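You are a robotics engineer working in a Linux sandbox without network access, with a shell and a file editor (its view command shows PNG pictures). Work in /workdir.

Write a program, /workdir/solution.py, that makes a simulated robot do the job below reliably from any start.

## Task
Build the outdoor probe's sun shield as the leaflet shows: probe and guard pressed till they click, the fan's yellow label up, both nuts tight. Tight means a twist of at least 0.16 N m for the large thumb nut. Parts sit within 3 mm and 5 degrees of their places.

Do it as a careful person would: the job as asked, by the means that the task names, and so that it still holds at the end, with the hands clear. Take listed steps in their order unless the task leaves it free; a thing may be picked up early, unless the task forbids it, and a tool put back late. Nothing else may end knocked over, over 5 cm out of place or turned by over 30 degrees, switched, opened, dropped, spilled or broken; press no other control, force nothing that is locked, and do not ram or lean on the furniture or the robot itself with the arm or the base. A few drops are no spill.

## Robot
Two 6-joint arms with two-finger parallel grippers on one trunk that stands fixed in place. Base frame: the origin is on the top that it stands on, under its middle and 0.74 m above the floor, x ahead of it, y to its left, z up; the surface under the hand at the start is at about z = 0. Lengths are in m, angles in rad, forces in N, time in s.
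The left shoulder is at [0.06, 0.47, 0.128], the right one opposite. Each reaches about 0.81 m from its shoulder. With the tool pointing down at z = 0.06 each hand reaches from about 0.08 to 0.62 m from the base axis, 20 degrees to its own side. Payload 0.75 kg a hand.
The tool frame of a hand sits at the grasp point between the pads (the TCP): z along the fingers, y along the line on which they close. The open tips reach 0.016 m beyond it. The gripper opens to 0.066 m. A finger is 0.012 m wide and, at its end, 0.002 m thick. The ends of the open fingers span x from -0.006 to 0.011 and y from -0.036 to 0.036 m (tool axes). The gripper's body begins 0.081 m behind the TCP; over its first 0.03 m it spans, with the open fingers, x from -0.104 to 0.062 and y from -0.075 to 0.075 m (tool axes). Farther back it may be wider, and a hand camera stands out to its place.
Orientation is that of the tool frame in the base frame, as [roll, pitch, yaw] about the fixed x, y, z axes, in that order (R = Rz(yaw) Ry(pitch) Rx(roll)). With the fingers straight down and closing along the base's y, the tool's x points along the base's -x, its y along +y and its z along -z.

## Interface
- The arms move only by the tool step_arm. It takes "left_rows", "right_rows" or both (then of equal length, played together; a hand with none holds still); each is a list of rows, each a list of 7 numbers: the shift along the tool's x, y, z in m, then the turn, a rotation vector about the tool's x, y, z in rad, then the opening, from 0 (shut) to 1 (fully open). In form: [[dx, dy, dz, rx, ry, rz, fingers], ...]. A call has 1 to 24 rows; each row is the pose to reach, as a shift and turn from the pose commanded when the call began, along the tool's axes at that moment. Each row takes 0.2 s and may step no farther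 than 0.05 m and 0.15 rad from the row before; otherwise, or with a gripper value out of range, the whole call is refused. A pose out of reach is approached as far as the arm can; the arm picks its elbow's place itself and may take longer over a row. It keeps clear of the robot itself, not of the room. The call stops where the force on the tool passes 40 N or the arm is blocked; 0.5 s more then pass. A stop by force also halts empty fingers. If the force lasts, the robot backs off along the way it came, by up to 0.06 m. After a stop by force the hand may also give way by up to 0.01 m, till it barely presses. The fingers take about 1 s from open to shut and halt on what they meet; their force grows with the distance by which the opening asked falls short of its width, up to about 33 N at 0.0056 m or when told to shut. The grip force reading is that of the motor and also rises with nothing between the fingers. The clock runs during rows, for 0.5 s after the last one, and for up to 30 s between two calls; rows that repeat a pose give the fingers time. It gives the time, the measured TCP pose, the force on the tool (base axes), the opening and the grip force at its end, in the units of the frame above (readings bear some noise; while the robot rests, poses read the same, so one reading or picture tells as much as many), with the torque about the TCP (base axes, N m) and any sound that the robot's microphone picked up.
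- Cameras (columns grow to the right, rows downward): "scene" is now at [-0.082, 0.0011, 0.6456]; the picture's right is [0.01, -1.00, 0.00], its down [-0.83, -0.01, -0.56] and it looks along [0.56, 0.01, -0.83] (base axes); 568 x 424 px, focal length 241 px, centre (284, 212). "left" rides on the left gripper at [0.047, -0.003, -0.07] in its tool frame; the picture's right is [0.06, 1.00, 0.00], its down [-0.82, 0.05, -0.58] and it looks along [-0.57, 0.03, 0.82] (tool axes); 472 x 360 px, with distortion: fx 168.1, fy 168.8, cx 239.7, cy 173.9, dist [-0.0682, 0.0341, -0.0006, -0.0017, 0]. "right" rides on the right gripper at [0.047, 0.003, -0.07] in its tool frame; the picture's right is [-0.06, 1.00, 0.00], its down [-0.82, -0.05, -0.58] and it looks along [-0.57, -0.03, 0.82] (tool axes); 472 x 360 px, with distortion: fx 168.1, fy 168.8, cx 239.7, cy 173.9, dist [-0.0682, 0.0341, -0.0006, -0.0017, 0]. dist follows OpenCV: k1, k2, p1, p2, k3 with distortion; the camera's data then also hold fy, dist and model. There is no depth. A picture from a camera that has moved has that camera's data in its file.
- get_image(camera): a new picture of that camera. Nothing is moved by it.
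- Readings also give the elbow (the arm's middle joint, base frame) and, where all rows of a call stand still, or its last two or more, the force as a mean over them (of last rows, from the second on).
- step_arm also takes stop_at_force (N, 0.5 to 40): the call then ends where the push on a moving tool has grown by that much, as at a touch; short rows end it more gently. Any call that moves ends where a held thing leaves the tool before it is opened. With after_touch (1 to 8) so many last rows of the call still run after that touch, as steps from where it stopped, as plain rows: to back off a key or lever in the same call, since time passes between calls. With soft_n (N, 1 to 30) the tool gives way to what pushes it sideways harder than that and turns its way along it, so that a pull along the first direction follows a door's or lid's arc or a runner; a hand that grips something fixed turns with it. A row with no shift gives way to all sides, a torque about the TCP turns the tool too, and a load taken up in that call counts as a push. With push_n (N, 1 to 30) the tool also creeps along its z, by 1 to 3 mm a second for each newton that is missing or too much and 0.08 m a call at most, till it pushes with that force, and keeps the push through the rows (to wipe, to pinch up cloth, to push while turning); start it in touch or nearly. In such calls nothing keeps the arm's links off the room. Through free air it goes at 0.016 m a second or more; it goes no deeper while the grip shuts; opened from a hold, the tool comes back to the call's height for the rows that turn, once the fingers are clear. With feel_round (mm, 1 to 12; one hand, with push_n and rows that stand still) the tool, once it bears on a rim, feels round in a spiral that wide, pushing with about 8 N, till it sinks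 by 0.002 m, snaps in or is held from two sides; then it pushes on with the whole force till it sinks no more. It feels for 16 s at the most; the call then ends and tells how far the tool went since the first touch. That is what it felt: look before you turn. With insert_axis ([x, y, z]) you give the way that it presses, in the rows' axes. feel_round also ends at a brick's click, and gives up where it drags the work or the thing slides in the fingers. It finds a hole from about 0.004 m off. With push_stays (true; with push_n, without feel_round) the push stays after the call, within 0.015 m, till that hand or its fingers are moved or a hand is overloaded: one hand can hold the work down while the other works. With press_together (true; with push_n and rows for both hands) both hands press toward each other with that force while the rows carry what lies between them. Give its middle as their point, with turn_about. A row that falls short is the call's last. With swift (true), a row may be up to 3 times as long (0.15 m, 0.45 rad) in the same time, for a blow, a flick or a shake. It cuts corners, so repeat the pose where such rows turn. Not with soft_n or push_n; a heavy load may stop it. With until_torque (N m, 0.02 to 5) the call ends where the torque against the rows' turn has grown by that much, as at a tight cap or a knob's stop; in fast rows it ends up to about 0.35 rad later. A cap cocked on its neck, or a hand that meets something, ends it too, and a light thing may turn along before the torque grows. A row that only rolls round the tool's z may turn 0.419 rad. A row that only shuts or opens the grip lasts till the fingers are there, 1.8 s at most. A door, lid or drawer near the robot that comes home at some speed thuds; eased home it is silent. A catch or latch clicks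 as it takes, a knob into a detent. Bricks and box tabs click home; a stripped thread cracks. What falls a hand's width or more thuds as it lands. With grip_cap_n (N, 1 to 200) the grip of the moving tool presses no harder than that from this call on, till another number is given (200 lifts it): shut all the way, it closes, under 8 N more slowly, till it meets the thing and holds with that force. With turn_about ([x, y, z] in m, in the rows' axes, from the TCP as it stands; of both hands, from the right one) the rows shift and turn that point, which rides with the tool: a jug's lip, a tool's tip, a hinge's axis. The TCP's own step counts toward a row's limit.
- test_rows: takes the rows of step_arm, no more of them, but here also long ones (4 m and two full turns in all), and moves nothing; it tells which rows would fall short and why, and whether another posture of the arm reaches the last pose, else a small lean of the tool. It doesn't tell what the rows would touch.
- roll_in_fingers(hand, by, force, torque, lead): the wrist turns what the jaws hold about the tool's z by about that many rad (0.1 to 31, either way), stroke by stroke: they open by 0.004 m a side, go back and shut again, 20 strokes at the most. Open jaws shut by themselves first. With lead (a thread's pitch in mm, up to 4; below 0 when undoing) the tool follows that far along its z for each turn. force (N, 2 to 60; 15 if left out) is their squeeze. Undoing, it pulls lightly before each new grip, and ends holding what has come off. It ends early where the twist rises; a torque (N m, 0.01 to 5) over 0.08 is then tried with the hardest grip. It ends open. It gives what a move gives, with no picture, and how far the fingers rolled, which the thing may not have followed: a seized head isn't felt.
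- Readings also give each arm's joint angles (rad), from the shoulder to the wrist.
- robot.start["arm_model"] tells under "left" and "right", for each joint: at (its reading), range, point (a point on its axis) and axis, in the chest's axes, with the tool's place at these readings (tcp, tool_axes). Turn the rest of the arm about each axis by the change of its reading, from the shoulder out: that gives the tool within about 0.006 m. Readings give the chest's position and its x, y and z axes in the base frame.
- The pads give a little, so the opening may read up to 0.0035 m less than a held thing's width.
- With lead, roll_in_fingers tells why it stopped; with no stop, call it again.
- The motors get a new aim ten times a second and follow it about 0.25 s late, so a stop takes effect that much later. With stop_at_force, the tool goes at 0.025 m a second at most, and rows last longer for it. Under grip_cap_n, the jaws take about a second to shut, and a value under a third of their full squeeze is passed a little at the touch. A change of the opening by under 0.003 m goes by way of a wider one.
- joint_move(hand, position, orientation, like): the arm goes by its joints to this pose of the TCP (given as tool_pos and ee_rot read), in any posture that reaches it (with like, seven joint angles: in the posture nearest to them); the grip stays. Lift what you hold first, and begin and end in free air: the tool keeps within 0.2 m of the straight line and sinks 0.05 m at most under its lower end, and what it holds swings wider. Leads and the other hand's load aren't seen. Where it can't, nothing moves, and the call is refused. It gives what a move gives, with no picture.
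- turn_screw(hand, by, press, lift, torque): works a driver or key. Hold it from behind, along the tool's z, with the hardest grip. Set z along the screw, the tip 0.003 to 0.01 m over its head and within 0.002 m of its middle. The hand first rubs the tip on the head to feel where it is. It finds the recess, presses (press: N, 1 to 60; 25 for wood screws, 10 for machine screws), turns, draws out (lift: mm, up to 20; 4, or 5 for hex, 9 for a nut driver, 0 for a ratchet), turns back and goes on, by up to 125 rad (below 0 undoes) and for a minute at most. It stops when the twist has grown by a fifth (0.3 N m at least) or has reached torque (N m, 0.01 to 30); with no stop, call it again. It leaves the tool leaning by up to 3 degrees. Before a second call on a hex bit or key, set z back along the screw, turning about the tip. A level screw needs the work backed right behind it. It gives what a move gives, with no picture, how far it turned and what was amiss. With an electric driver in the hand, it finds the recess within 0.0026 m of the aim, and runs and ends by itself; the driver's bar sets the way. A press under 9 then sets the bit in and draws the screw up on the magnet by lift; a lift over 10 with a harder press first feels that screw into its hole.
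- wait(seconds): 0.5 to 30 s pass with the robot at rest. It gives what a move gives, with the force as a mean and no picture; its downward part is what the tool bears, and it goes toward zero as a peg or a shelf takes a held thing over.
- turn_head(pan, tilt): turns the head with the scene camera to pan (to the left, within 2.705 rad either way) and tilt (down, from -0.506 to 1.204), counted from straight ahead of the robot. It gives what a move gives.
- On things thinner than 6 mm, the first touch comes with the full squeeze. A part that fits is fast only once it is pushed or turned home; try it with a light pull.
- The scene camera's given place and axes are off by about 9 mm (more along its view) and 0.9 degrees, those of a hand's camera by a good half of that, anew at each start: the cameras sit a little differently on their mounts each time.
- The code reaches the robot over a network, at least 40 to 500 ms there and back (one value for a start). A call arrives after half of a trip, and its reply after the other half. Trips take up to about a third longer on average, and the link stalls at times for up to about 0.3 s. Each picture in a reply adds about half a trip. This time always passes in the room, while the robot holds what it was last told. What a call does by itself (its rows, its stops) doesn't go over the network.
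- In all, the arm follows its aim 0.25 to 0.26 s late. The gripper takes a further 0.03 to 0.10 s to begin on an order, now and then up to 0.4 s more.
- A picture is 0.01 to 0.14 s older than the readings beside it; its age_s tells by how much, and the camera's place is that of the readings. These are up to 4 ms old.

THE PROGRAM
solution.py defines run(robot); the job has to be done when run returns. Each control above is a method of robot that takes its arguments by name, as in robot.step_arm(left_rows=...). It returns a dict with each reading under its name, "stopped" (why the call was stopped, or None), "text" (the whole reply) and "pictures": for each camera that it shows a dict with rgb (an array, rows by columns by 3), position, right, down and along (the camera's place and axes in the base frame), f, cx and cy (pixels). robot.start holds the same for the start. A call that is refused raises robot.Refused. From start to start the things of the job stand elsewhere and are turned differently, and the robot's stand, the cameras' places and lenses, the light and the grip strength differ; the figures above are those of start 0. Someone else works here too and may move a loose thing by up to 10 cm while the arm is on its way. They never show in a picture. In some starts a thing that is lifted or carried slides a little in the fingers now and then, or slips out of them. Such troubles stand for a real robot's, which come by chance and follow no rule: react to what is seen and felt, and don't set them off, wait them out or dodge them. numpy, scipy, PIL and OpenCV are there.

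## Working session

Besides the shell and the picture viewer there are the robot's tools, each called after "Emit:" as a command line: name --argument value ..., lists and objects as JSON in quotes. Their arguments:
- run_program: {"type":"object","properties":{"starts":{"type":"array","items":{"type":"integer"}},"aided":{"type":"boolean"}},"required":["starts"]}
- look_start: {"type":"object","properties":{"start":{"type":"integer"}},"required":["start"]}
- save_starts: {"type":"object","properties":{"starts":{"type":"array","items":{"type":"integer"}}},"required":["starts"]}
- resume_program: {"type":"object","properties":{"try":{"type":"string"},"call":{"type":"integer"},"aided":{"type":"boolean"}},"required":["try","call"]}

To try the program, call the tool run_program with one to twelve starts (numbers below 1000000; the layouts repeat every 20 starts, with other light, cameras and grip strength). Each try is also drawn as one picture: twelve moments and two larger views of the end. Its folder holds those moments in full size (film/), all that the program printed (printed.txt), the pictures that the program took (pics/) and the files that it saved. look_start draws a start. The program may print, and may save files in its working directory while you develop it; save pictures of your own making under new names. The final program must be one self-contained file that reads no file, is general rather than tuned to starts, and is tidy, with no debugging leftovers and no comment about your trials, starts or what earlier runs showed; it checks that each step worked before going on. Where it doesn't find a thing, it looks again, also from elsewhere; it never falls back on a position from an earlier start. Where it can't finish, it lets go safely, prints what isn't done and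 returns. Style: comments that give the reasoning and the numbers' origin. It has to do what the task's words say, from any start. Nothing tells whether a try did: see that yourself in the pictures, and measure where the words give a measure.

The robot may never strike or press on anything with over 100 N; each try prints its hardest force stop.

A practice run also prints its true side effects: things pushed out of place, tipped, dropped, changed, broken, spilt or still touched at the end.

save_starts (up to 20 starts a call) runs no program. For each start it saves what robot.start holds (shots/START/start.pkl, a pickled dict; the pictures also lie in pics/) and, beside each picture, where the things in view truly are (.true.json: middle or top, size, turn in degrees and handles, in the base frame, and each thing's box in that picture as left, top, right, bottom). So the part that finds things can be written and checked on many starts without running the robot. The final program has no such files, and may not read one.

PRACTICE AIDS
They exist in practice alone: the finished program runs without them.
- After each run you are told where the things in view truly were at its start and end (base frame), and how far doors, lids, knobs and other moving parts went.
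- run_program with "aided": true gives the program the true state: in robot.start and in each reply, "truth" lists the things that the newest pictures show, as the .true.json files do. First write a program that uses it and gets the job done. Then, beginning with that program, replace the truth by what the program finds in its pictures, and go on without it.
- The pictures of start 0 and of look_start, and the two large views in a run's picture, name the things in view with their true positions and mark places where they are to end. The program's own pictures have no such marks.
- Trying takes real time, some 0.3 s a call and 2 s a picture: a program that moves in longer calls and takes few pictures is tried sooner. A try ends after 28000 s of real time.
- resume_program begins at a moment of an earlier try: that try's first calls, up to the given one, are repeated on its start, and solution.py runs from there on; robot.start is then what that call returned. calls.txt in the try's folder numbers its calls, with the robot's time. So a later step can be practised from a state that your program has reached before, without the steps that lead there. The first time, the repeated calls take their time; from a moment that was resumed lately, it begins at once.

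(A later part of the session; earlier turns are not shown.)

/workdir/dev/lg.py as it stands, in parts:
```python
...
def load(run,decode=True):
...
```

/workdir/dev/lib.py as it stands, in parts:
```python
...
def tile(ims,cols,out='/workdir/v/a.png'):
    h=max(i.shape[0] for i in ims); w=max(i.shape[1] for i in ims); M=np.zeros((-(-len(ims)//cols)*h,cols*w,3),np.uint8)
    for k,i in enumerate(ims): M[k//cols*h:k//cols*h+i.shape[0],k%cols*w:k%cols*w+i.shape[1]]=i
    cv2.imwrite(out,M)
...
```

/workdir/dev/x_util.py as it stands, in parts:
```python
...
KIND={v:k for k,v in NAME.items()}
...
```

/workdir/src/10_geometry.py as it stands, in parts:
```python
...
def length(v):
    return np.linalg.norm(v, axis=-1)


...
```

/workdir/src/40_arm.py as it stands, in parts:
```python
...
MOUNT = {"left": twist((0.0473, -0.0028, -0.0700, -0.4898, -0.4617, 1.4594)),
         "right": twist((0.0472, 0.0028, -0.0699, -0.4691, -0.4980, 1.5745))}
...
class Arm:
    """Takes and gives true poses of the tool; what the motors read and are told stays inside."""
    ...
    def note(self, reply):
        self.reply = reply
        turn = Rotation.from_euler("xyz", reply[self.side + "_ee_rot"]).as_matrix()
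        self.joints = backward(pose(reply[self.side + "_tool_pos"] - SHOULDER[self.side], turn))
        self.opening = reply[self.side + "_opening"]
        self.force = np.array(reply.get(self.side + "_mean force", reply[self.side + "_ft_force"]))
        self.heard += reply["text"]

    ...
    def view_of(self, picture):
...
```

```bash
cd /workdir && cat src/80_building.py
```

```text
class Builder(Handler):
    def seat_of(self, kind, rod):
        """A part's place in the foot's axes, and how far above that it first meets what guides it."""
        level = self.room.stack.levels[rod]
        if kind is PROBE:
            return upright(0, 0, SOCKET_TOP - 5.5 * MM), 5.5 * MM
        if kind is GUARD:
            return upright(0, 0, SOCKET_TOP + 19 * MM), 18.5 * MM
        if kind is FAN:
            return upright(0, 0, level), 10 * MM
        if kind in PLATES:
            return upright(0, 0, level + PLATE_THICKNESS - PLATE_TOP), ROD_TOP - level
        return upright(*RODS[rod], level), ROD_TOP - level

    def best_way_on(self, kind, rod, hold):
        arm, points, options = self.left, self.room.obstacles(), []
        seat, entry = self.seat_of(kind, rod)
        for short in np.arange(0, 21, 5) * MM if kind in (RING, SHORT, LONG) else [0]:
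            for goal in self.ways_to_hold(arm, kind, hold, self.room.stack.pose @ seat, kind.period):
                ease = self.room.ease(arm, points, column(goal, short, entry + 15 * MM), kind.width + 6 * MM)
                if ease is not None:
                    options.append((ease - short / 3, inverse(self.room.stack.pose) @ goal @ hold, short))
        return max(options, key=lambda option: option[0])[1:] if options else None

    def measure_stack(self, views):
        stack = self.room.stack
        body = Body(stack.pose, [2 * MM, 2 * MM, 0.1 * MM, 1e-4, 1e-4, 0.04])
        share = fit([sight(view, stack.shape, body) for view in views], [body.change], (5, 3, 2, 1.5))
        stack.pose = upright(*body.pose[:2, 3], stack.position[2], yaw_of(body.pose))
        return share

    def fetch(self, kind, rod):
        for _ in range(2):
            part = min((p for p in self.room.loose if p.kind is kind), key=lambda p: length(p.position - SHOULDER["left"]))
            grasp = self.best_grasp(self.left, part, kind.leans, lambda hold: self.best_way_on(kind, rod, hold))
            if grasp is not None:
                return self.take(self.left, part, grasp)
            for arm in (self.left, self.right):
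                grasp = self.best_grasp(arm, part, np.array([30, 20, 40, 10, 0]) * DEG,
                                        lambda hold: self.best_way_down(arm, kind, hold) is not None)
                if grasp is not None:
                    self.take(arm, part, grasp)
                    self.set_down(arm)
                    break
            else:
                break
        raise Setback(f"no way to take the {kind.name}")

    def probe_tip(self, view):
        """How far the seated probe's tip stands off the foot's axis: its plug has some play."""
        stack = self.room.stack
        pivot = Body(shifted(stack.pose, UP * SOCKET_TOP), [0.4 * MM, 0.4 * MM, 0.3 * MM, 0.05, 0.05, 1e-4])
        plug = pose(-5.5 * MM * UP)
        fit([Sighting(view, seated_probe_shape, lambda: inverse(view.place()) @ pivot.pose @ plug, [pivot.change])],
            [pivot.change], (5, 3, 2, 1.5))
        return (apply(pivot.pose @ plug, UP * PROBE.height) - stack.position) * (1, 1, 0)

    def rod_tip(self, view, rod):
        """How far a rod's end shows from where the stack as a whole puts it."""
        stack = self.room.stack
        body, bottom = Body(stack.pose, [MM, MM, 0.3 * MM, 1e-4, 1e-4, 1e-4]), max(stack.levels[rod] + 2 * MM, 0.125)
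        self.s3 = fit([sight(view, lambda eye: rod_shape(eye, RODS[rod], bottom), body)], [body.change], (2.5, 2, 1.5))
        return body.change.value[:3] * (1, 1, 0)

    def put_on(self, kind, rod):
        arm, stack = self.left, self.room.stack
        entry = self.seat_of(kind, rod)[1]
        seat, short = self.best_way_on(kind, rod, arm.hold)
        def above(height):
            return shifted(stack.pose @ seat @ inverse(arm.hold), UP * height)
        arm.heard = ""
        for nudge in [(0, 0), (-1, 0), (1, 0), (0, 1.2), (0, -1.2)]:
            self.go(arm, above(entry + (40 if kind is NUT else 22) * MM))
            self.robot.note('hover', kind=NAME[kind], hold=arm.hold)
            view = arm.look()
            h0 = arm.hold; p0 = stack.pose
            s1 = self.measure_hold(arm, view)
            s2 = 0 if kind in PLATES else self.measure_stack([view])
            point, nudge = arm.hold[:3, 3], rot_z(arm.bearing(stack.position)) @ (nudge[0] - 0.4, nudge[1], 0) * MM
            if kind is GUARD:
                nudge += self.probe_tip(view)
            elif kind in (SHORT, LONG, NUT):
                tip = self.rod_tip(view, rod); print('tip %.2f' % self.s3, fmt(tip[:2] * 1e3), end=' ')
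                nudge += tip
            arm.sink_to(shifted(above(entry + 2 * MM), nudge), point)
            e0 = arm.miss(above(entry), point) - nudge
            on = arm.sink_to(shifted(above(entry - (3 if kind is NUT else 5) * MM), nudge), point, 2 * MM, 0)
            e1 = arm.miss(above(entry), point) - nudge
            on = kind is NUT or on and length(e1[:2]) < 3 * MM
            R = rot_z(-arm.bearing(stack.position)) * 1e3
            print(kind.name[:7], '%.2f %.2f' % (s1, s2), 'hold', fmt((arm.hold - h0)[:3, 3] * 1e3), fmt(rot_log(arm.hold[:3,:3] @ h0[:3,:3].T) / DEG), 'stk', fmt((stack.pose - p0)[:2, 3] * 1e3), fmt(R @ e0), fmt(R @ e1), on)
            self.check_load(arm)
            if on:
                break
            arm.trim[2] = 0
            arm.rise(0.025)
        else:
            raise Setback(f"the {kind.name} does not go on")
        if kind is NUT:
            return
        if kind in (PROBE, GUARD):
            if "snap" not in arm.heard:
                arm.sink_to(above(3 * MM), point, MM, 0)
            txt = '   %s F%s %s' % (fmt(arm.miss(above(0), point) * 1e3), fmt(arm.force), "snap" in arm.heard)
            for newtons in (6, 9, 12, 16, 20, 25):
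                if "snap" in arm.heard:
                    break
                arm.press(newtons, point)
                txt += '\n     %d %s F%s %s' % (newtons, fmt(arm.miss(above(0), point) * 1e3), fmt(arm.force), extra(arm.reply))
            arm.press(0)
        else:
            arm.slide(above(min(short + 8 * MM, entry - 5 * MM)), 6 * MM)
            ok = arm.sink_to(above(short), point, MM, 0)
            txt = '   %s %s F%s' % (ok, fmt(arm.miss(above(0), point) * 1e3), fmt(arm.force))
        part = self.let_go(arm, ROD_TOP + 0.02 - apply(arm.pose, PINCH)[2], 6 * MM)
        part.pose = seat
        stack.fitted.append(part)
        if kind in PLATES:
            stack.levels = [level + PLATE_THICKNESS for level in stack.levels]
        elif kind in (SHORT, LONG):
            stack.levels[rod] += kind.height
        self.robot.note('after', kind=kind.name)
        view = self.look_at_stack(); p0 = stack.pose
        s = self.measure_stack([view])
        c = apply(stack.pose @ seat, (0, 0, kind.height / 2))
        print(txt, 'after %.2f' % s, fmt((stack.pose - p0)[:2, 3] * 1e3), '%.1f' % (apart(stack.pose, p0)[1] / DEG), 'true', rel(near(self.robot, NAME[kind], c), c), 'foot', rel(near(self.robot, 'shield foot', c), stack.position + UP * .073))

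    def look_at_stack(self, aside=0.0):
        """From above the rods' tops and square to their line, both stand clear between the fingers."""
        arm, stack = self.left, self.room.stack
        bearing = arm.bearing(stack.position)
        heading = bearing + wrap(yaw_of(stack.pose) + np.pi / 2 - bearing, np.pi) + aside
        arm.fingers = WIDEST
        self.go(arm, pinching(stack.position + rot_z(heading) @ (-0.015, 0, ROD_TOP + 0.025), heading, 12 * DEG))
        return arm.look()


STEPS = ([(PROBE, 0), (GUARD, 0)] + 3 * [(RING, 0), (SHORT, 0), (SHORT, 1)]
         + [(DECK, 0), (FAN, 0), (LONG, 0), (LONG, 1), (ROOF, 0), (NUT, 0), (NUT, 1)])
```

```bash
cd /workdir && for f in tools/build.sh dev/rec.py dev/lg.py dev/lib.py dev/tr.py dev/x_util.py dev/x_aided.py dev/x_nut.py dev/x_data.py dev/cal4.py; do echo "=== $f"; cat $f; done
```

```text
=== tools/build.sh
#!/bin/bash
# build.sh [extra files...] : src + extras (+ recorder if any extra is given)
cd /workdir; if [ $# -gt 0 ]; then cat src/*.py "$@" dev/rec.py > solution.py; else cat src/*.py > solution.py; fi; python -m py_compile solution.py && wc -l solution.py
=== dev/rec.py


# ---- development recorder ----
import pickle as _pk, time as _tm, traceback as _tb
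np.set_printoptions(precision=4, suppress=True, linewidth=200)
class _Rec:
    def __init__(s, robot):
        s._r = robot; s.start = robot.start; s.Refused = robot.Refused; s.n = 0; s.truth = robot.start.get('truth')
        s._f = open('log.pkl', 'wb'); s._put('start', {}, robot.start)
    def _put(s, name, kw, o):
        o = dict(o); o['pictures'] = {k: {**v, 'rgb': cv2.imencode('.png', v['rgb'])[1]} for k, v in o.get('pictures', {}).items()}
        _pk.dump((name, kw, o), s._f); s._f.flush()
    def note(s, tag, **kw): _pk.dump(('note', dict(kw, tag=tag), {}), s._f); s._f.flush()
    def __getattr__(s, name):
        f = getattr(s._r, name)
        def call(**kw):
            o = f(**kw); s.n += 1; s._put(name, kw, o); s.truth = o.get('truth', s.truth); return o
        return call
_run = run
def run(robot):
    global REC
    REC = _Rec(robot); t = _tm.time()
    try: _run(REC)
    except Exception as e: print('CRASH', repr(e), [(f.name, f.lineno) for f in _tb.extract_tb(e.__traceback__)[1:]])
    finally: print('real %.0f s cpu %.0f s' % (_tm.time() - t, _tm.process_time()))
=== dev/lg.py
import pickle,cv2,glob
def load(run,decode=True):
    if not run.startswith(('/','.')): run=glob.glob('/workdir/runs/'+run)[0]
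    f=open(run+'/log.pkl','rb'); out=[]
    while True:
        try: n,kw,o=pickle.load(f)
        except Exception: break
        if decode:
            for p in o.get('pictures',{}).values(): p['rgb']=cv2.imdecode(p['rgb'],1)
        out.append((n,kw,o))
    return out
=== dev/lib.py
import sys,pickle,glob,os,time; sys.path.insert(0,'/workdir/dev'); import lg
for f in sorted(glob.glob('/workdir/src/*.py')): exec(compile(open(f).read(),f,'exec'))
np.set_printoptions(precision=1,suppress=True,linewidth=220,formatter={'float':lambda x:'%5.1f'%x})
def fmt(v,d=1): return '('+' '.join('%.*f'%(d,x) for x in np.ravel(v))+')'
def views(run):
    """hand views of a logged run, placed with the calibration noted in it"""
    L=lg.load(run)
    class R: start=L[0][2]
    A={s:Arm(R,s) for s in MOUNT}; V=[]; note={}; n=0
    for name,kw,o in L[1:]:
        if name=='note':
            if kw['tag']=='cal': A[kw['side']].errors.value=kw['errors'].copy(); A[kw['side']].mount.change.value=kw['mount'].copy()
            else: note=kw
            continue
        n+=1
        if 'left_tool_pos' in o:
            for a in A.values(): a.note(o)
        if name=='get_image' and kw['camera'] in A:
            a=A[kw['camera']]; v=a.view_of(o['pictures'][a.side]); v.arm=a; v.note=note; v.tag=note.get('tag'); v.truth=o.get('truth'); v.n=n; v.run=run; v.tool=a.pose; V.append(v); note={}
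    return V
def tile(ims,cols,out='/workdir/v/a.png'):
    h=max(i.shape[0] for i in ims); w=max(i.shape[1] for i in ims); M=np.zeros((-(-len(ims)//cols)*h,cols*w,3),np.uint8)
    for k,i in enumerate(ims): M[k//cols*h:k//cols*h+i.shape[0],k%cols*w:k%cols*w+i.shape[1]]=i
    cv2.imwrite(out,M)
def crop(v,c,half,s,pts=(),label='',gamma=.7,rot=True):
    hx,hy=(half,half) if np.isscalar(half) else half
    d=-1 if rot else 1; Mx=np.array([[d*s,0,s*hx-d*s*c[0]],[0,d*s,s*hy-d*s*c[1]]],float)
    im=cv2.warpAffine((255*(v.rgb[...,::-1]/255)**gamma).astype(np.uint8),Mx,(int(2*hx*s),int(2*hy*s)),flags=cv2.INTER_CUBIC)
    for P,col in zip(pts,[(0,0,255),(0,255,0),(255,0,0),(255,0,255)]*9):
        for p in np.reshape(P,(-1,2)):
            if np.all(abs(p)<5000): cv2.circle(im,tuple(np.round(Mx@np.r_[p,1]*8).astype(int).tolist()),8,col,-1,cv2.LINE_AA,3)
    cv2.putText(im,label,(2,11),0,.4,(0,0,255),1); return im
exec(open('/workdir/dev/x_util.py').read())
def load_ck(pat):
    class U(pickle.Unpickler):
        def persistent_load(s,p): return None if p in 'RV' else KIND[p[1:]] if p[0]=='K' else globals()[p[1:]]
    return U(open(sorted(glob.glob('/workdir/runs/'+pat))[-1],'rb')).load()[0]
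=== dev/tr.py
# tr.py run from to : trace of calls
exec(open('/workdir/dev/lib.py').read())
L=lg.load(sys.argv[1],False); a,b=int(sys.argv[2]),int(sys.argv[3])
class R: start=L[0][2]
A={s:Arm(R,s) for s in MOUNT}; n=0
for name,kw,o in L[1:]:
    if name=='note':
        if kw['tag']=='cal': A[kw['side']].errors.value=kw['errors'].copy(); A[kw['side']].mount.change.value=kw['mount'].copy()
        elif a<=n<=b and len(sys.argv)<5: print('   note',kw['tag'],kw.get('kind',''))
        continue
    n+=1
    if 'left_tool_pos' in o:
        for x in A.values(): x.note(o)
    if not a<=n<=b: continue
    if len(sys.argv)>4 and not o.get('stopped'): continue
    s=kw.get('hand') or ('left' if 'left_rows' in kw else 'right' if 'right_rows' in kw else None)
    if s:
        x=A[s]; T=x.pose
        print(n,'%.0f'%o['time_s'],s[0],len(kw.get(s+'_rows',[])),fmt(apply(T,PINCH)*1e3),'h%.0f l%.0f'%(np.arctan2(-T[0,1],T[1,1])/DEG,180-tilt_of(T)/DEG),'o%.1f'%(x.opening*1e3),'F',fmt(x.force,0),'Tz%.2f'%o[s+'_ft_torque'][2],extra(o)[:200])
    else: print(n,name,list(kw.values()))
=== dev/x_util.py

import pickle,glob,os
NAME={SHORT:'short spacer',LONG:'long spacer',PROBE:'long probe',GUARD:'sintered probe guard',NUT:'large thumb nut',RING:'louvre ring',DECK:'fan deck',ROOF:'shield roof',FAN:'small fan',FOOT:'shield foot'}
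KIND={v:k for k,v in NAME.items()}
def fmt(v,d=1): return '('+' '.join('%.*f'%(d,x) for x in np.ravel(v))+')'
def extra(o): return ' | '.join(l for l in o['text'].split('\n') if not re.match('left_|right_|chest|head|time|left joints allow|right joints allow',l))
def near(robot,name,p):
    c=[t for t in robot.truth or [] if t['name']==name]
    return min(c,key=lambda t:length(np.subtract(t['centre'],p))) if c else None
def rel(t,p): return 'none' if t is None else fmt((np.subtract(t['centre'],p))*1e3)+'T%d'%t['tilt']
class _P(pickle.Pickler):
    def persistent_id(s,o):
        if isinstance(o,Kind): return 'K'+NAME[o]
        if type(o).__name__=='_Rec': return 'R'
        if isinstance(o,View): return 'V'
        if isinstance(o,type) and globals().get(o.__name__) is o and o is not Rotation: return 'C'+o.__name__
def checkpoint(b,tag):
    r=b.robot; o=r.wait(seconds=0.5)
    with open('ck_%.1f_%.4f_%d_%s.pkl'%(o['time_s'],o['left_tool_pos'][0],r.n,tag),'wb') as f: _P(f).dump((b,tag))
def restore(robot):
    o=robot.start
    if o['time_s']==0: return None,None
    class U(pickle.Unpickler):
        def persistent_load(s,p): return robot if p=='R' else None if p=='V' else KIND[p[1:]] if p[0]=='K' else globals()[p[1:]]
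    c=min(sorted(glob.glob('/workdir/runs/*/ck_*.pkl'))[::-1],key=lambda f:abs(float(f.split('ck_')[1].split('_')[0])-o['time_s'])+1000*abs(float(f.split('ck_')[1].split('_')[1])-o['left_tool_pos'][0]))
    print('restored',c[14:],o['time_s'],o['left_tool_pos'][0]); b,tag=U(open(c,'rb')).load()
    for a in (b.left,b.right): robot.note('cal',side=a.side,errors=a.errors.value,mount=a.mount.change.value)
    return b,tag
=== dev/x_aided.py

def sync(b):
    for t in b.robot.truth:
        if t['name'] not in KIND: continue
        k=KIND[t['name']]; P=upright(*t['centre'][:2],t['foot_top_z'][0],t['yaw']*DEG)
        if k is FOOT:
            if b.room.stack is None: b.room.stack=Stack(P)
        elif P[2,3]<.01 and not any(p.kind is k and length(p.position-P[:3,3])<.008 for p in b.room.loose): b.room.loose.append(Part(k,P))
def setup(robot):
    b=Builder(robot); C=pickle.load(open('/workdir/dev/cals.pkl','rb'))
    b.room.furniture=np.vstack([b.room.furniture,grid(np.arange(.2,.63,.015),[-.375,-.39,-.41,-.43],[.086]),grid(np.arange(.2,.63,.015),[-.38],[.02,.05])]+[grid([.535+z*.25],np.arange(-.13,.37,.015),[z]) for z in np.arange(0,.3,.02)])
    for a in (b.left,b.right):
        a.errors.value,a.mount.change.value=C[tuple(robot.start['left_tool_pos']),a.side]; a.aim_at_reading(); robot.note('cal',side=a.side,errors=a.errors.value,mount=a.mount.change.value)
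    sync(b); b.park(b.left); b.park(b.right)
    for pan,tilt in ((1.3,1.0),(-1.3,.8),(-2.3,1.0)): robot.turn_head(pan=pan,tilt=tilt); robot.get_image(camera='scene'); sync(b)
    robot.turn_head(pan=0.2,tilt=1.0)
    print(len(b.room.loose),b.measure_stack([b.look_at_stack(-.5),b.look_at_stack(.5)])); sync(b); return b
def run(robot):
    b,first=restore(robot)
    if b is None: b,first=setup(robot),0
    for i in range(int(first),len(STEPS)):
        kind,rod=STEPS[i]; checkpoint(b,i)
        if kind is NUT: return
        for attempt in range(3):
            try: b.fetch(kind,rod); break
            except Setback as e:
                print('SETBACK',e); b.room.loose=[p for p in b.room.loose if p.kind is not kind]; b.park(b.left); b.park(b.right)
                for pan,tilt in ((1.3,1.0),(-1.3,.8),(.2,1.0)): robot.turn_head(pan=pan,tilt=tilt); robot.get_image(camera='scene'); sync(b)
        b.put_on(kind,rod)
=== dev/x_nut.py

def run(robot):
    b,first=restore(robot); a=b.left; stack=b.room.stack
    for x in (b.left,b.right): x.note(robot.start); x.anchor()
    b.room.furniture=np.vstack([b.room.furniture,grid(np.arange(.2,.65,.015),[-.328,-.34,-.36],[.086,.06])])
    stack.levels=[.135,.135]; stack.fitted[-1].pose[2,3]=.121
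    for rod in (0,1):
        b.fetch(NUT,rod); b.put_on(NUT,rod)
        c=apply(stack.pose,(*RODS[rod],0))
        def st(t,pic=True): 
            if pic: robot.note(t); robot.get_image(camera='left')
            n,f=near(robot,'large thumb nut',c),near(robot,'shield foot',c)
            print(t,'%.0f'%a.reply['time_s'],fmt((apply(a.pose,ON_AXIS)-c)*1e3),'q%.2f lag%.0f o%.1f'%(a.joints[5],(a.told-a.joints)[5]*1e3,a.opening*1e3),fmt(a.force,0),a.reply['left_ft_torque'][2],*([rel(n,c),n['yaw'],'ft',rel(f,stack.position+UP*.073),f['yaw']] if pic else []),extra(a.reply))
        a.sink_to(shifted(a.goal,UP*(.149-apply(a.goal,ON_AXIS)[2])),ON_AXIS,MM,0); st('on')
        for k in range(7):
            a.grip(.031,rest=2); a.roll(-2.85); a.grip(.021 if rod else 0,rest=2)
            ok=a.roll(2.85,until_torque=.12); st('roll',k%2==0 or not ok)
            if not ok: break
        for k in range(8):
            if a.told[5]>2.7: a.grip(.031,rest=2); a.roll(0)
            a.grip(0)
            if rod and k==0: a.press(10,ON_AXIS)
            a.roll(a.told[5]+.1,.05); st('t',k%2)
            if abs(a.reply['left_ft_torque'][2])>.3: break
        a.grip(.034,rest=2); a.load=None; a.rise(.03); st('end'); stack.levels[rod]+=.014
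=== dev/x_data.py

def run(robot):
    b=Builder(robot)
    for a in (b.left,b.right): a.anchor(); b.park(a)
    for pan,tilt in ((1.3,1.0),(-1.3,.8),(-2.3,1.0),(0,1.1)):
        robot.turn_head(pan=pan,tilt=tilt)
        if pan==0: robot.note('scene')
        robot.get_image(camera='scene')
    for a in (b.right,b.left):
        for k,l in enumerate(LOOKOUTS[a.side]):
            a.fingers=WIDEST; a.play(a.sweep(a.goal,lookout(*l))); robot.note('survey'); a.look()
            if k==4: a.grip(.02,rest=2); robot.note('finger'); a.look()
        a.fingers=WIDEST; b.park(a)
=== dev/cal4.py
# truth-based calibration from runs/007 using tool readings -> /workdir/dev/cals.pkl
import sys,pickle,glob; import lg
for f in sorted(glob.glob('/workdir/src/*.py')): exec(open(f).read())
from cal3 import plate
np.set_printoptions(precision=1,suppress=True,linewidth=220,formatter={'float':lambda x:'%5.1f'%x})
def finger(opening):
    e=np.vstack([segment((-2*MM,.2*MM,13.5*MM),(-21*MM,5.5*MM,-38.6*MM),(-.7,-.7,0),24,DARKER),segment((9*MM,2.3*MM,14.5*MM),(15.2*MM,16*MM,-16.4*MM),(.7,.7,0),24,DARKER),segment((0,0,15.9*MM),(8*MM,0,15.9*MM),(0,-.7,.7),5,DARKER)])
    e[:,1]+=opening/2; return np.vstack([e,e*([1,-1,1]*3+[1]*3)])
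OUT={}
for st in range(10):
    L=lg.load(f'007_start{st}')
    class R: start=L[0][2]
    arms={s:Arm(R,s) for s in MOUNT}; V={(s,t):[] for s in arms for t in('survey','finger')}
    for i,(n,kw,o) in enumerate(L):
        if n=='note' and kw['tag'] in('survey','finger'):
            (s,p),=L[i+1][2]['pictures'].items(); arms[s].note(L[i-1][2]); V[s,kw['tag']].append(arms[s].view_of(p))
    B=[(t['name'],Body(upright(*t['centre'][:2],t['foot_top_z'][0],t['yaw']*DEG),[.0004,.0004,.0002,1e-4,1e-4,.01])) for t in L[0][2]['truth'] if t['name'] in('louvre ring','fan deck','shield roof')]
    for s,a in arms.items():
        FS=[Sighting(v,lambda eye,v=v:finger(v.opening),lambda:inverse(a.mount.pose),[a.mount.change],False) for v in V[s,'finger'][0:3:2]]
        f=fit(FS,[a.mount.change],(16,12,8,5,3,2,1.5))
        sv=V[s,'survey']; m=cv2.dilate((np.percentile([v.rgb.max(2) for v in sv],75,axis=0)<95).astype(np.uint8),np.ones((9,9)))>0
        for v in sv: v.hidden=m
        for far,reaches in ((.4,(20,16,12,8,5)),(.6,(8,6,4,3))):
            S=[sight(v,plate(k),b) for v in sv for k,b in B if length(v.place()[:3,3]-b.pose[:3,3])<far]
            fit(S,[a.errors],reaches)
        sh=fit(S+FS,[a.errors,a.mount.change]+[v.unknowns[2] for v in sv]+([b.change for k,b in B] if s=='left' else []),(3,2,1.5))
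        print(st,s[0],'%.2f %.2f'%(f,sh),a.errors.value*1e3,a.mount.change.value*1e3)
        OUT[tuple(L[0][2]['left_tool_pos']),s]=(a.errors.value,a.mount.change.value)
pickle.dump(OUT,open('cals.pkl','wb'))
```

```bash
cd /workdir && ls runs/019_start10 runs/019_start10/pics | head -60; ls shots/0 shots/0/pics; cat shots/0/pics/*scene*.true.json | head -c 1500; du -sh runs; df -h . | tail -1
```

```text
runs/019_start10:
calls.txt
film
film.png
log.pkl
pics
printed.txt
solution.py

runs/019_start10/pics:
000_left.json
000_left.png
000_right.json
000_right.png
000_scene.json
000_scene.png
008_scene.json
008_scene.png
010_scene.json
010_scene.png
012_scene.json
012_scene.png
014_scene.json
014_scene.png
016_right.json
016_right.png
019_right.json
019_right.png
021_right.json
021_right.png
024_right.json
024_right.png
026_right.json
026_right.png
028_right.json
028_right.png
031_right.json
031_right.png
033_right.json
033_right.png
038_left.json
038_left.png
041_left.json
041_left.png
043_left.json
043_left.png
046_left.json
046_left.png
048_left.json
048_left.png
050_left.json
050_left.png
053_left.json
053_left.png
055_left.json
055_left.png
shots/0:
pics
start.pkl

shots/0/pics:
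000_left.json
000_left.png
000_left.true.json
000_right.json
000_right.png
000_right.true.json
000_scene.json
000_scene.png
000_scene.true.json
{"time_s": 0.0, "things": [{"name": "shield foot", "centre": [0.367, 0.107, 0.073], "size": [0.13, 0.13, 0.146], "yaw": -90.0, "tilt": 0, "foot_top_z": [0.0, 0.146], "box": [228, 172, 270, 221]}, {"name": "louvre ring", "centre": [0.269, 0.362, 0.012], "size": [0.12, 0.117, 0.014], "yaw": 20.0, "tilt": 0, "foot_top_z": [0.005, 0.019], "box": [139, 211, 182, 248]}, {"name": "short spacer", "centre": [0.4, -0.283, 0.013], "size": [0.013, 0.013, 0.016], "yaw": 159.0, "tilt": 0, "foot_top_z": [0.005, 0.021]}, {"name": "short spacer", "centre": [0.276, -0.041, 0.013], "size": [0.013, 0.013, 0.016], "yaw": -76.0, "tilt": 0, "foot_top_z": [0.005, 0.021]}, {"name": "louvre ring", "centre": [0.231, 0.134, 0.007], "size": [0.12, 0.117, 0.014], "yaw": 90.0, "tilt": 0, "foot_top_z": [0.0, 0.014], "box": [215, 223, 257, 262]}, {"name": "short spacer", "centre": [0.34, -0.149, 0.013], "size": [0.013, 0.013, 0.016], "yaw": -76.0, "tilt": 0, "foot_top_z": [0.005, 0.021]}, {"name": "louvre ring", "centre": [0.409, 0.444, 0.012], "size": [0.12, 0.117, 0.014], "yaw": -85.0, "tilt": 0, "foot_top_z": [0.005, 0.019], "box": [128, 177, 167, 207]}, {"name": "short spacer", "centre": [0.422, 0.004, 0.008], "size": [0.013, 0.013, 0.016], "yaw": -77.0, "tilt": 0, "foot_top_z": [0.0, 0.016]}, {"name": "short spacer", "centre": [0.458, -0.261, 0.013], "size": [0.013, 0.013, 0.016], "yaw": -53.0, "tilt": 0, "foot_top_z": [0.005, 0.021]}, {"name": "fan deck", "centre": [0.421, 0.305, 0.017], "size": [0.12,966M	runs
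/dev/vda        252G  2.4G   79G   3% /
```

```bash
cd /workdir && cat > dev/sv.py <<'EOF'
# survey data loader
exec(open('/workdir/dev/lib.py').read())
def survey_data(run):
    L=lg.load(run)
    class R: start=L[0][2]
    A={s:Arm(R,s) for s in MOUNT}; D=dict(arms=A,survey={s:[] for s in A},finger={s:[] for s in A},scene=[],start=L[0][2]); tag=None; T=[]
    for name,kw,o in L:
        if name=='note': tag=kw['tag']; continue
        for t in o.get('truth') or []:
            if not any(u['name']==t['name'] and length(np.subtract(u['centre'],t['centre']))<.006 for u in T): T.append(t)
        if 'left_tool_pos' in o:
            for a in A.values(): a.note(o)
        if name=='get_image':
            c=kw['camera']
            if c in A and tag in('survey','finger'): v=A[c].view_of(o['pictures'][c]); v.pic=o['pictures'][c]; v.joints=A[c].joints; D[tag][c].append(v)
            elif c=='scene': D['scene'].append(o['pictures'][c])
            tag=None
    D['truth']=T
    return D
RUNS=['019_start%d'%k for k in (2,3,10,11,12,13,14,15,16,17,18,19)]
OLD=['007_start%d'%k for k in range(10)]
EOF
cat > /tmp/a.py <<'EOF'
exec(open('/workdir/dev/sv.py').read())
D=survey_data('019_start12')
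ims=[cv2.resize(D['scene'][-1]['rgb'][...,::-1],(472,360))]+[v.rgb[::-1,::-1,::-1].astype(np.uint8)[::-1,::-1] for s in('right','left') for v in D['survey'][s]]+[cv2.resize(D['start']['pictures']['scene']['rgb'][...,::-1],(472,360))]
tile(ims,4)
for t in D['truth']: print(t['name'],t['centre'],t['size'],t['yaw'],t['tilt'])
print(D['scene'][-1].keys())
EOF
OMP_NUM_THREADS=1 python /tmp/a.py
```

```text
shield foot [0.381, 0.134, 0.073] [0.13, 0.13, 0.146] -91.0 0
louvre ring [0.274, 0.455, 0.012] [0.12, 0.117, 0.014] -93.0 0
short spacer [0.363, -0.202, 0.013] [0.013, 0.013, 0.016] 33.0 0
short spacer [0.279, 0.065, 0.008] [0.013, 0.013, 0.016] 121.0 0
louvre ring [0.267, 0.315, 0.012] [0.12, 0.117, 0.014] -93.0 0
short spacer [0.622, -0.154, 0.008] [0.013, 0.013, 0.016] 87.0 0
short spacer [0.14, -0.289, 0.008] [0.013, 0.013, 0.016] 52.0 0
louvre ring [0.414, 0.448, 0.012] [0.12, 0.117, 0.014] -93.0 0
short spacer [0.215, -0.002, 0.008] [0.013, 0.013, 0.016] -119.0 0
fan deck [0.407, 0.308, 0.017] [0.12, 0.117, 0.024] -93.0 0
small fan [0.407, -0.248, 0.015] [0.04, 0.04, 0.02] -43.0 0
shield roof [0.444, -0.098, 0.019] [0.12, 0.117, 0.028] -102.0 0
long spacer [0.435, 0.006, 0.019] [0.013, 0.013, 0.038] -79.0 0
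long spacer [0.537, -0.142, 0.019] [0.013, 0.013, 0.038] 114.0 0
sintered probe guard [0.285, -0.03, 0.018] [0.013, 0.013, 0.025] -16.0 0
large thumb nut [0.214, -0.118, 0.009] [0.025, 0.024, 0.014] 3.0 22
short spacer [0.132, 0.103, 0.008] [0.013, 0.013, 0.016] -26.0 0
long probe [0.478, 0.081, 0.022] [0.012, 0.012, 0.043] 59.0 0
large thumb nut [0.484, 0.132, 0.007] [0.025, 0.024, 0.014] 1.0 0Traceback (most recent call last):
  File "/tmp/a.py", line 5, in <module>
    for t in D['truth']: print(t['name'],t['centre'],t['size'],t['yaw'],t['tilt'])
                                                     ~^^^^^^^^
KeyError: 'size'
```

View /workdir/v/a.png

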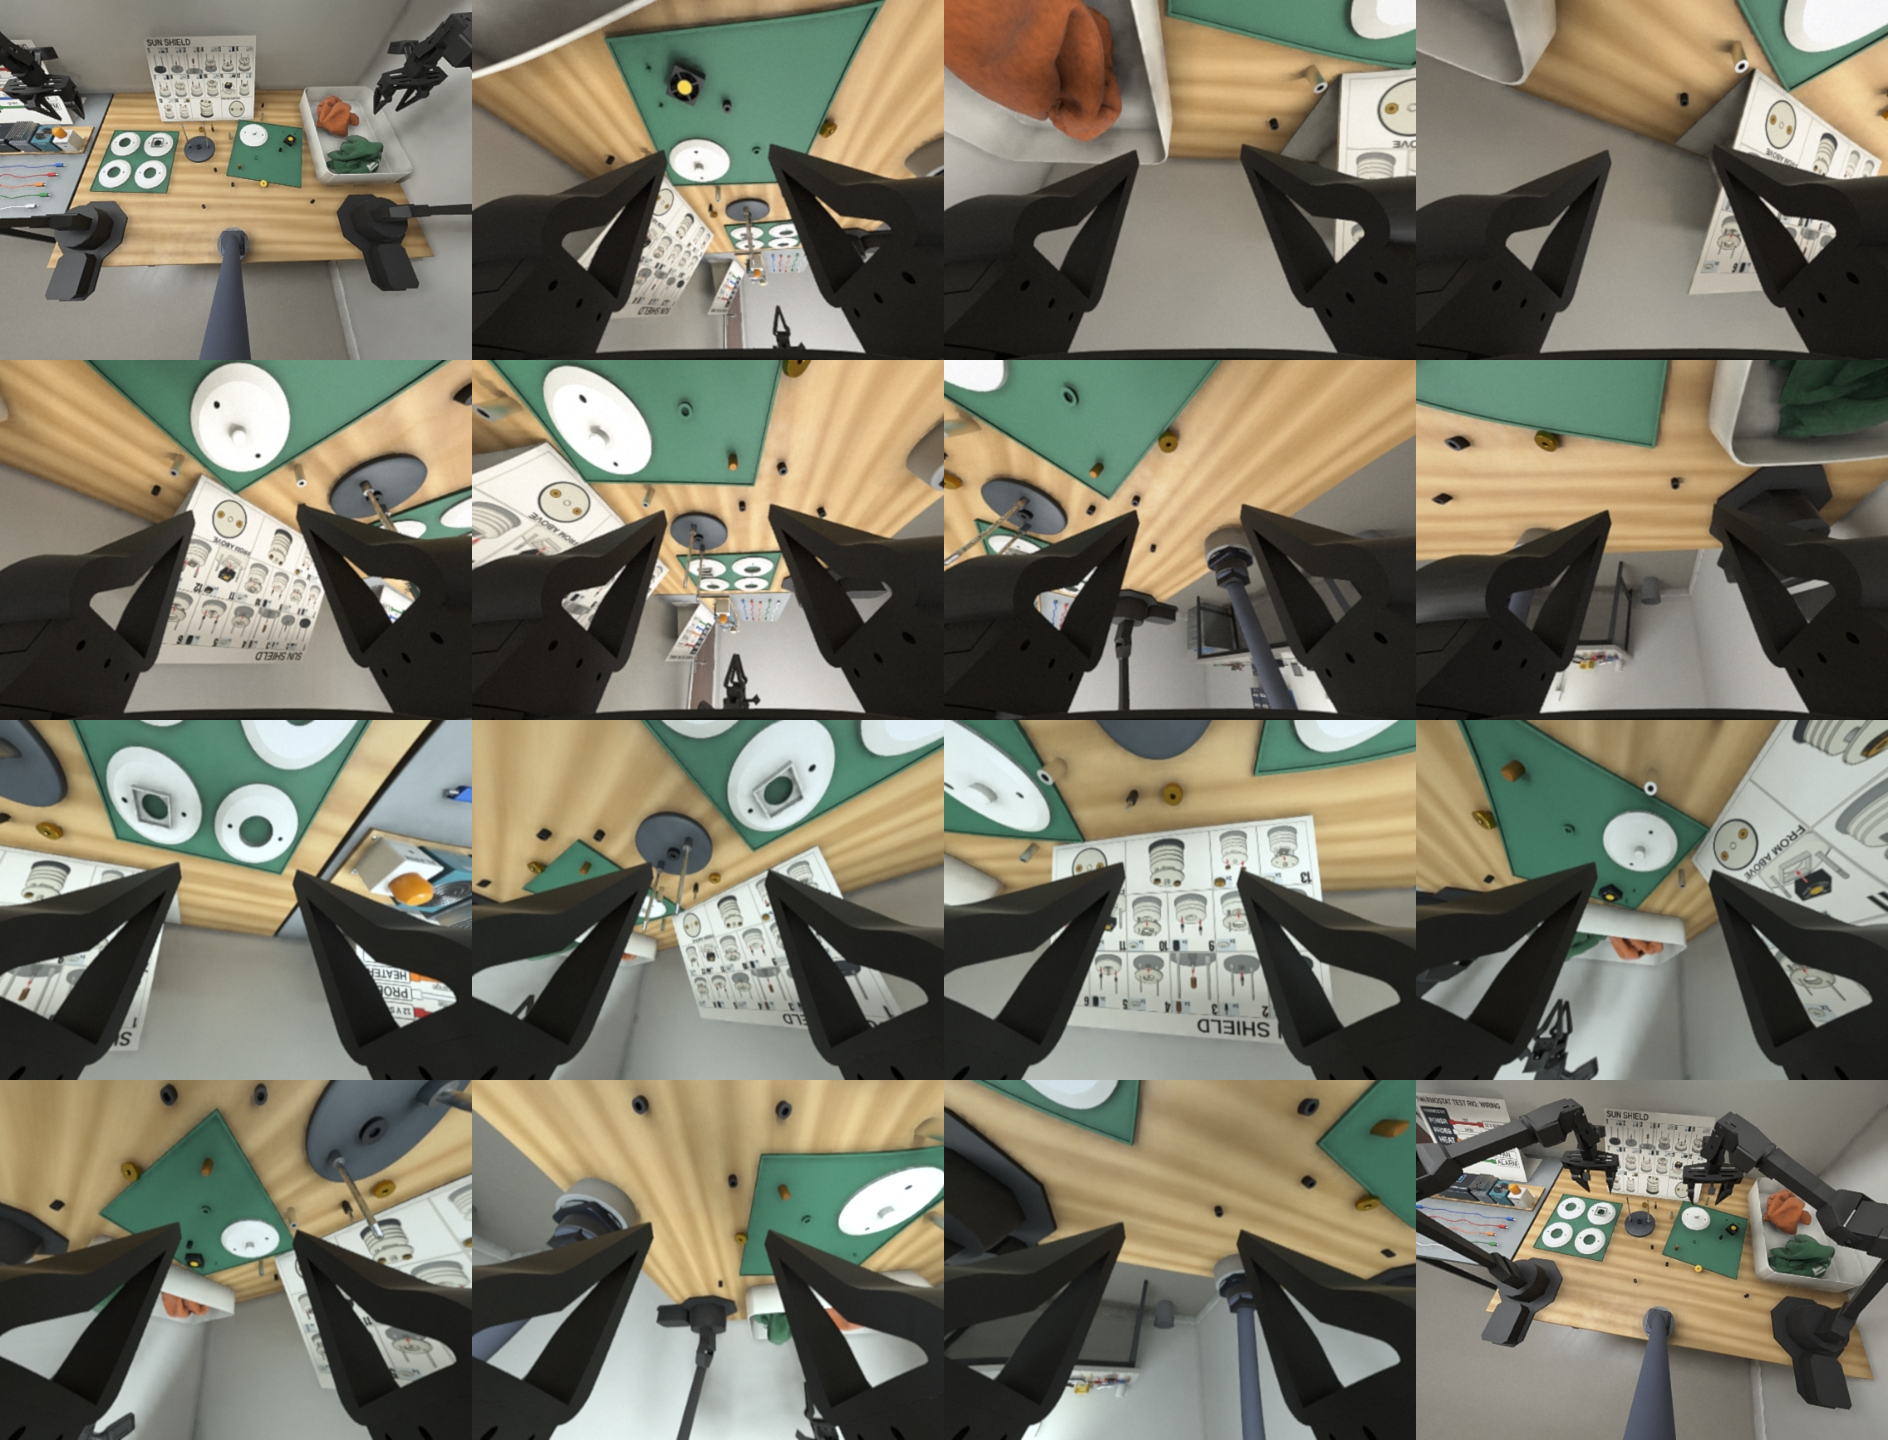

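```bash
cd /workdir && cat > /tmp/a.py <<'EOF'
exec(open('/workdir/dev/sv.py').read())
ims=[]
for r in RUNS:
    D=survey_data(r)
    ims.append(cv2.resize(D['scene'][-1]['rgb'][80:320,80:440,::-1],None,fx=1.75,fy=1.75,interpolation=cv2.INTER_CUBIC)); cv2.putText(ims[-1],r,(2,14),0,.5,(0,0,255),1)
    if r==RUNS[0]:
        for t in D['truth'][19:]: print(t)
        print({k:v for k,v in D['scene'][-1].items() if k!='rgb'})
    print(r,sum(t['name'] in KIND for t in D['truth']),D['scene'][-1]['f'],D['scene'][-1]['position'])
tile(ims,3)
EOF
OMP_NUM_THREADS=1 python /tmp/a.py
```

```text
{'position': array([ -0.1,  -0.0,   0.6]), 'right': array([ -0.0,  -1.0,   0.0]), 'down': array([ -0.9,   0.0,  -0.5]), 'along': array([  0.5,  -0.0,  -0.9]), 'f': 269.2, 'cx': 284.0, 'cy': 212.0, 'age_s': 0.035}
019_start2 19 269.2 [ -0.1  -0.0   0.6]
019_start3 19 268.8 [ -0.1  -0.0   0.6]
019_start10 19 215.9 [ -0.1  -0.0   0.6]
019_start11 19 289.5 [ -0.1  -0.0   0.6]
019_start12 19 219.7 [ -0.1   0.0   0.6]
019_start13 19 237.0 [ -0.1   0.0   0.6]
019_start14 18 260.4 [ -0.1  -0.0   0.6]
019_start15 19 269.0 [ -0.1   0.0   0.6]
019_start16 19 238.7 [ -0.1  -0.0   0.6]
019_start17 19 269.7 [ -0.1  -0.0   0.6]
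019_start18 17 263.8 [ -0.1  -0.0   0.6]
019_start19 19 219.3 [ -0.1  -0.0   0.6]
```

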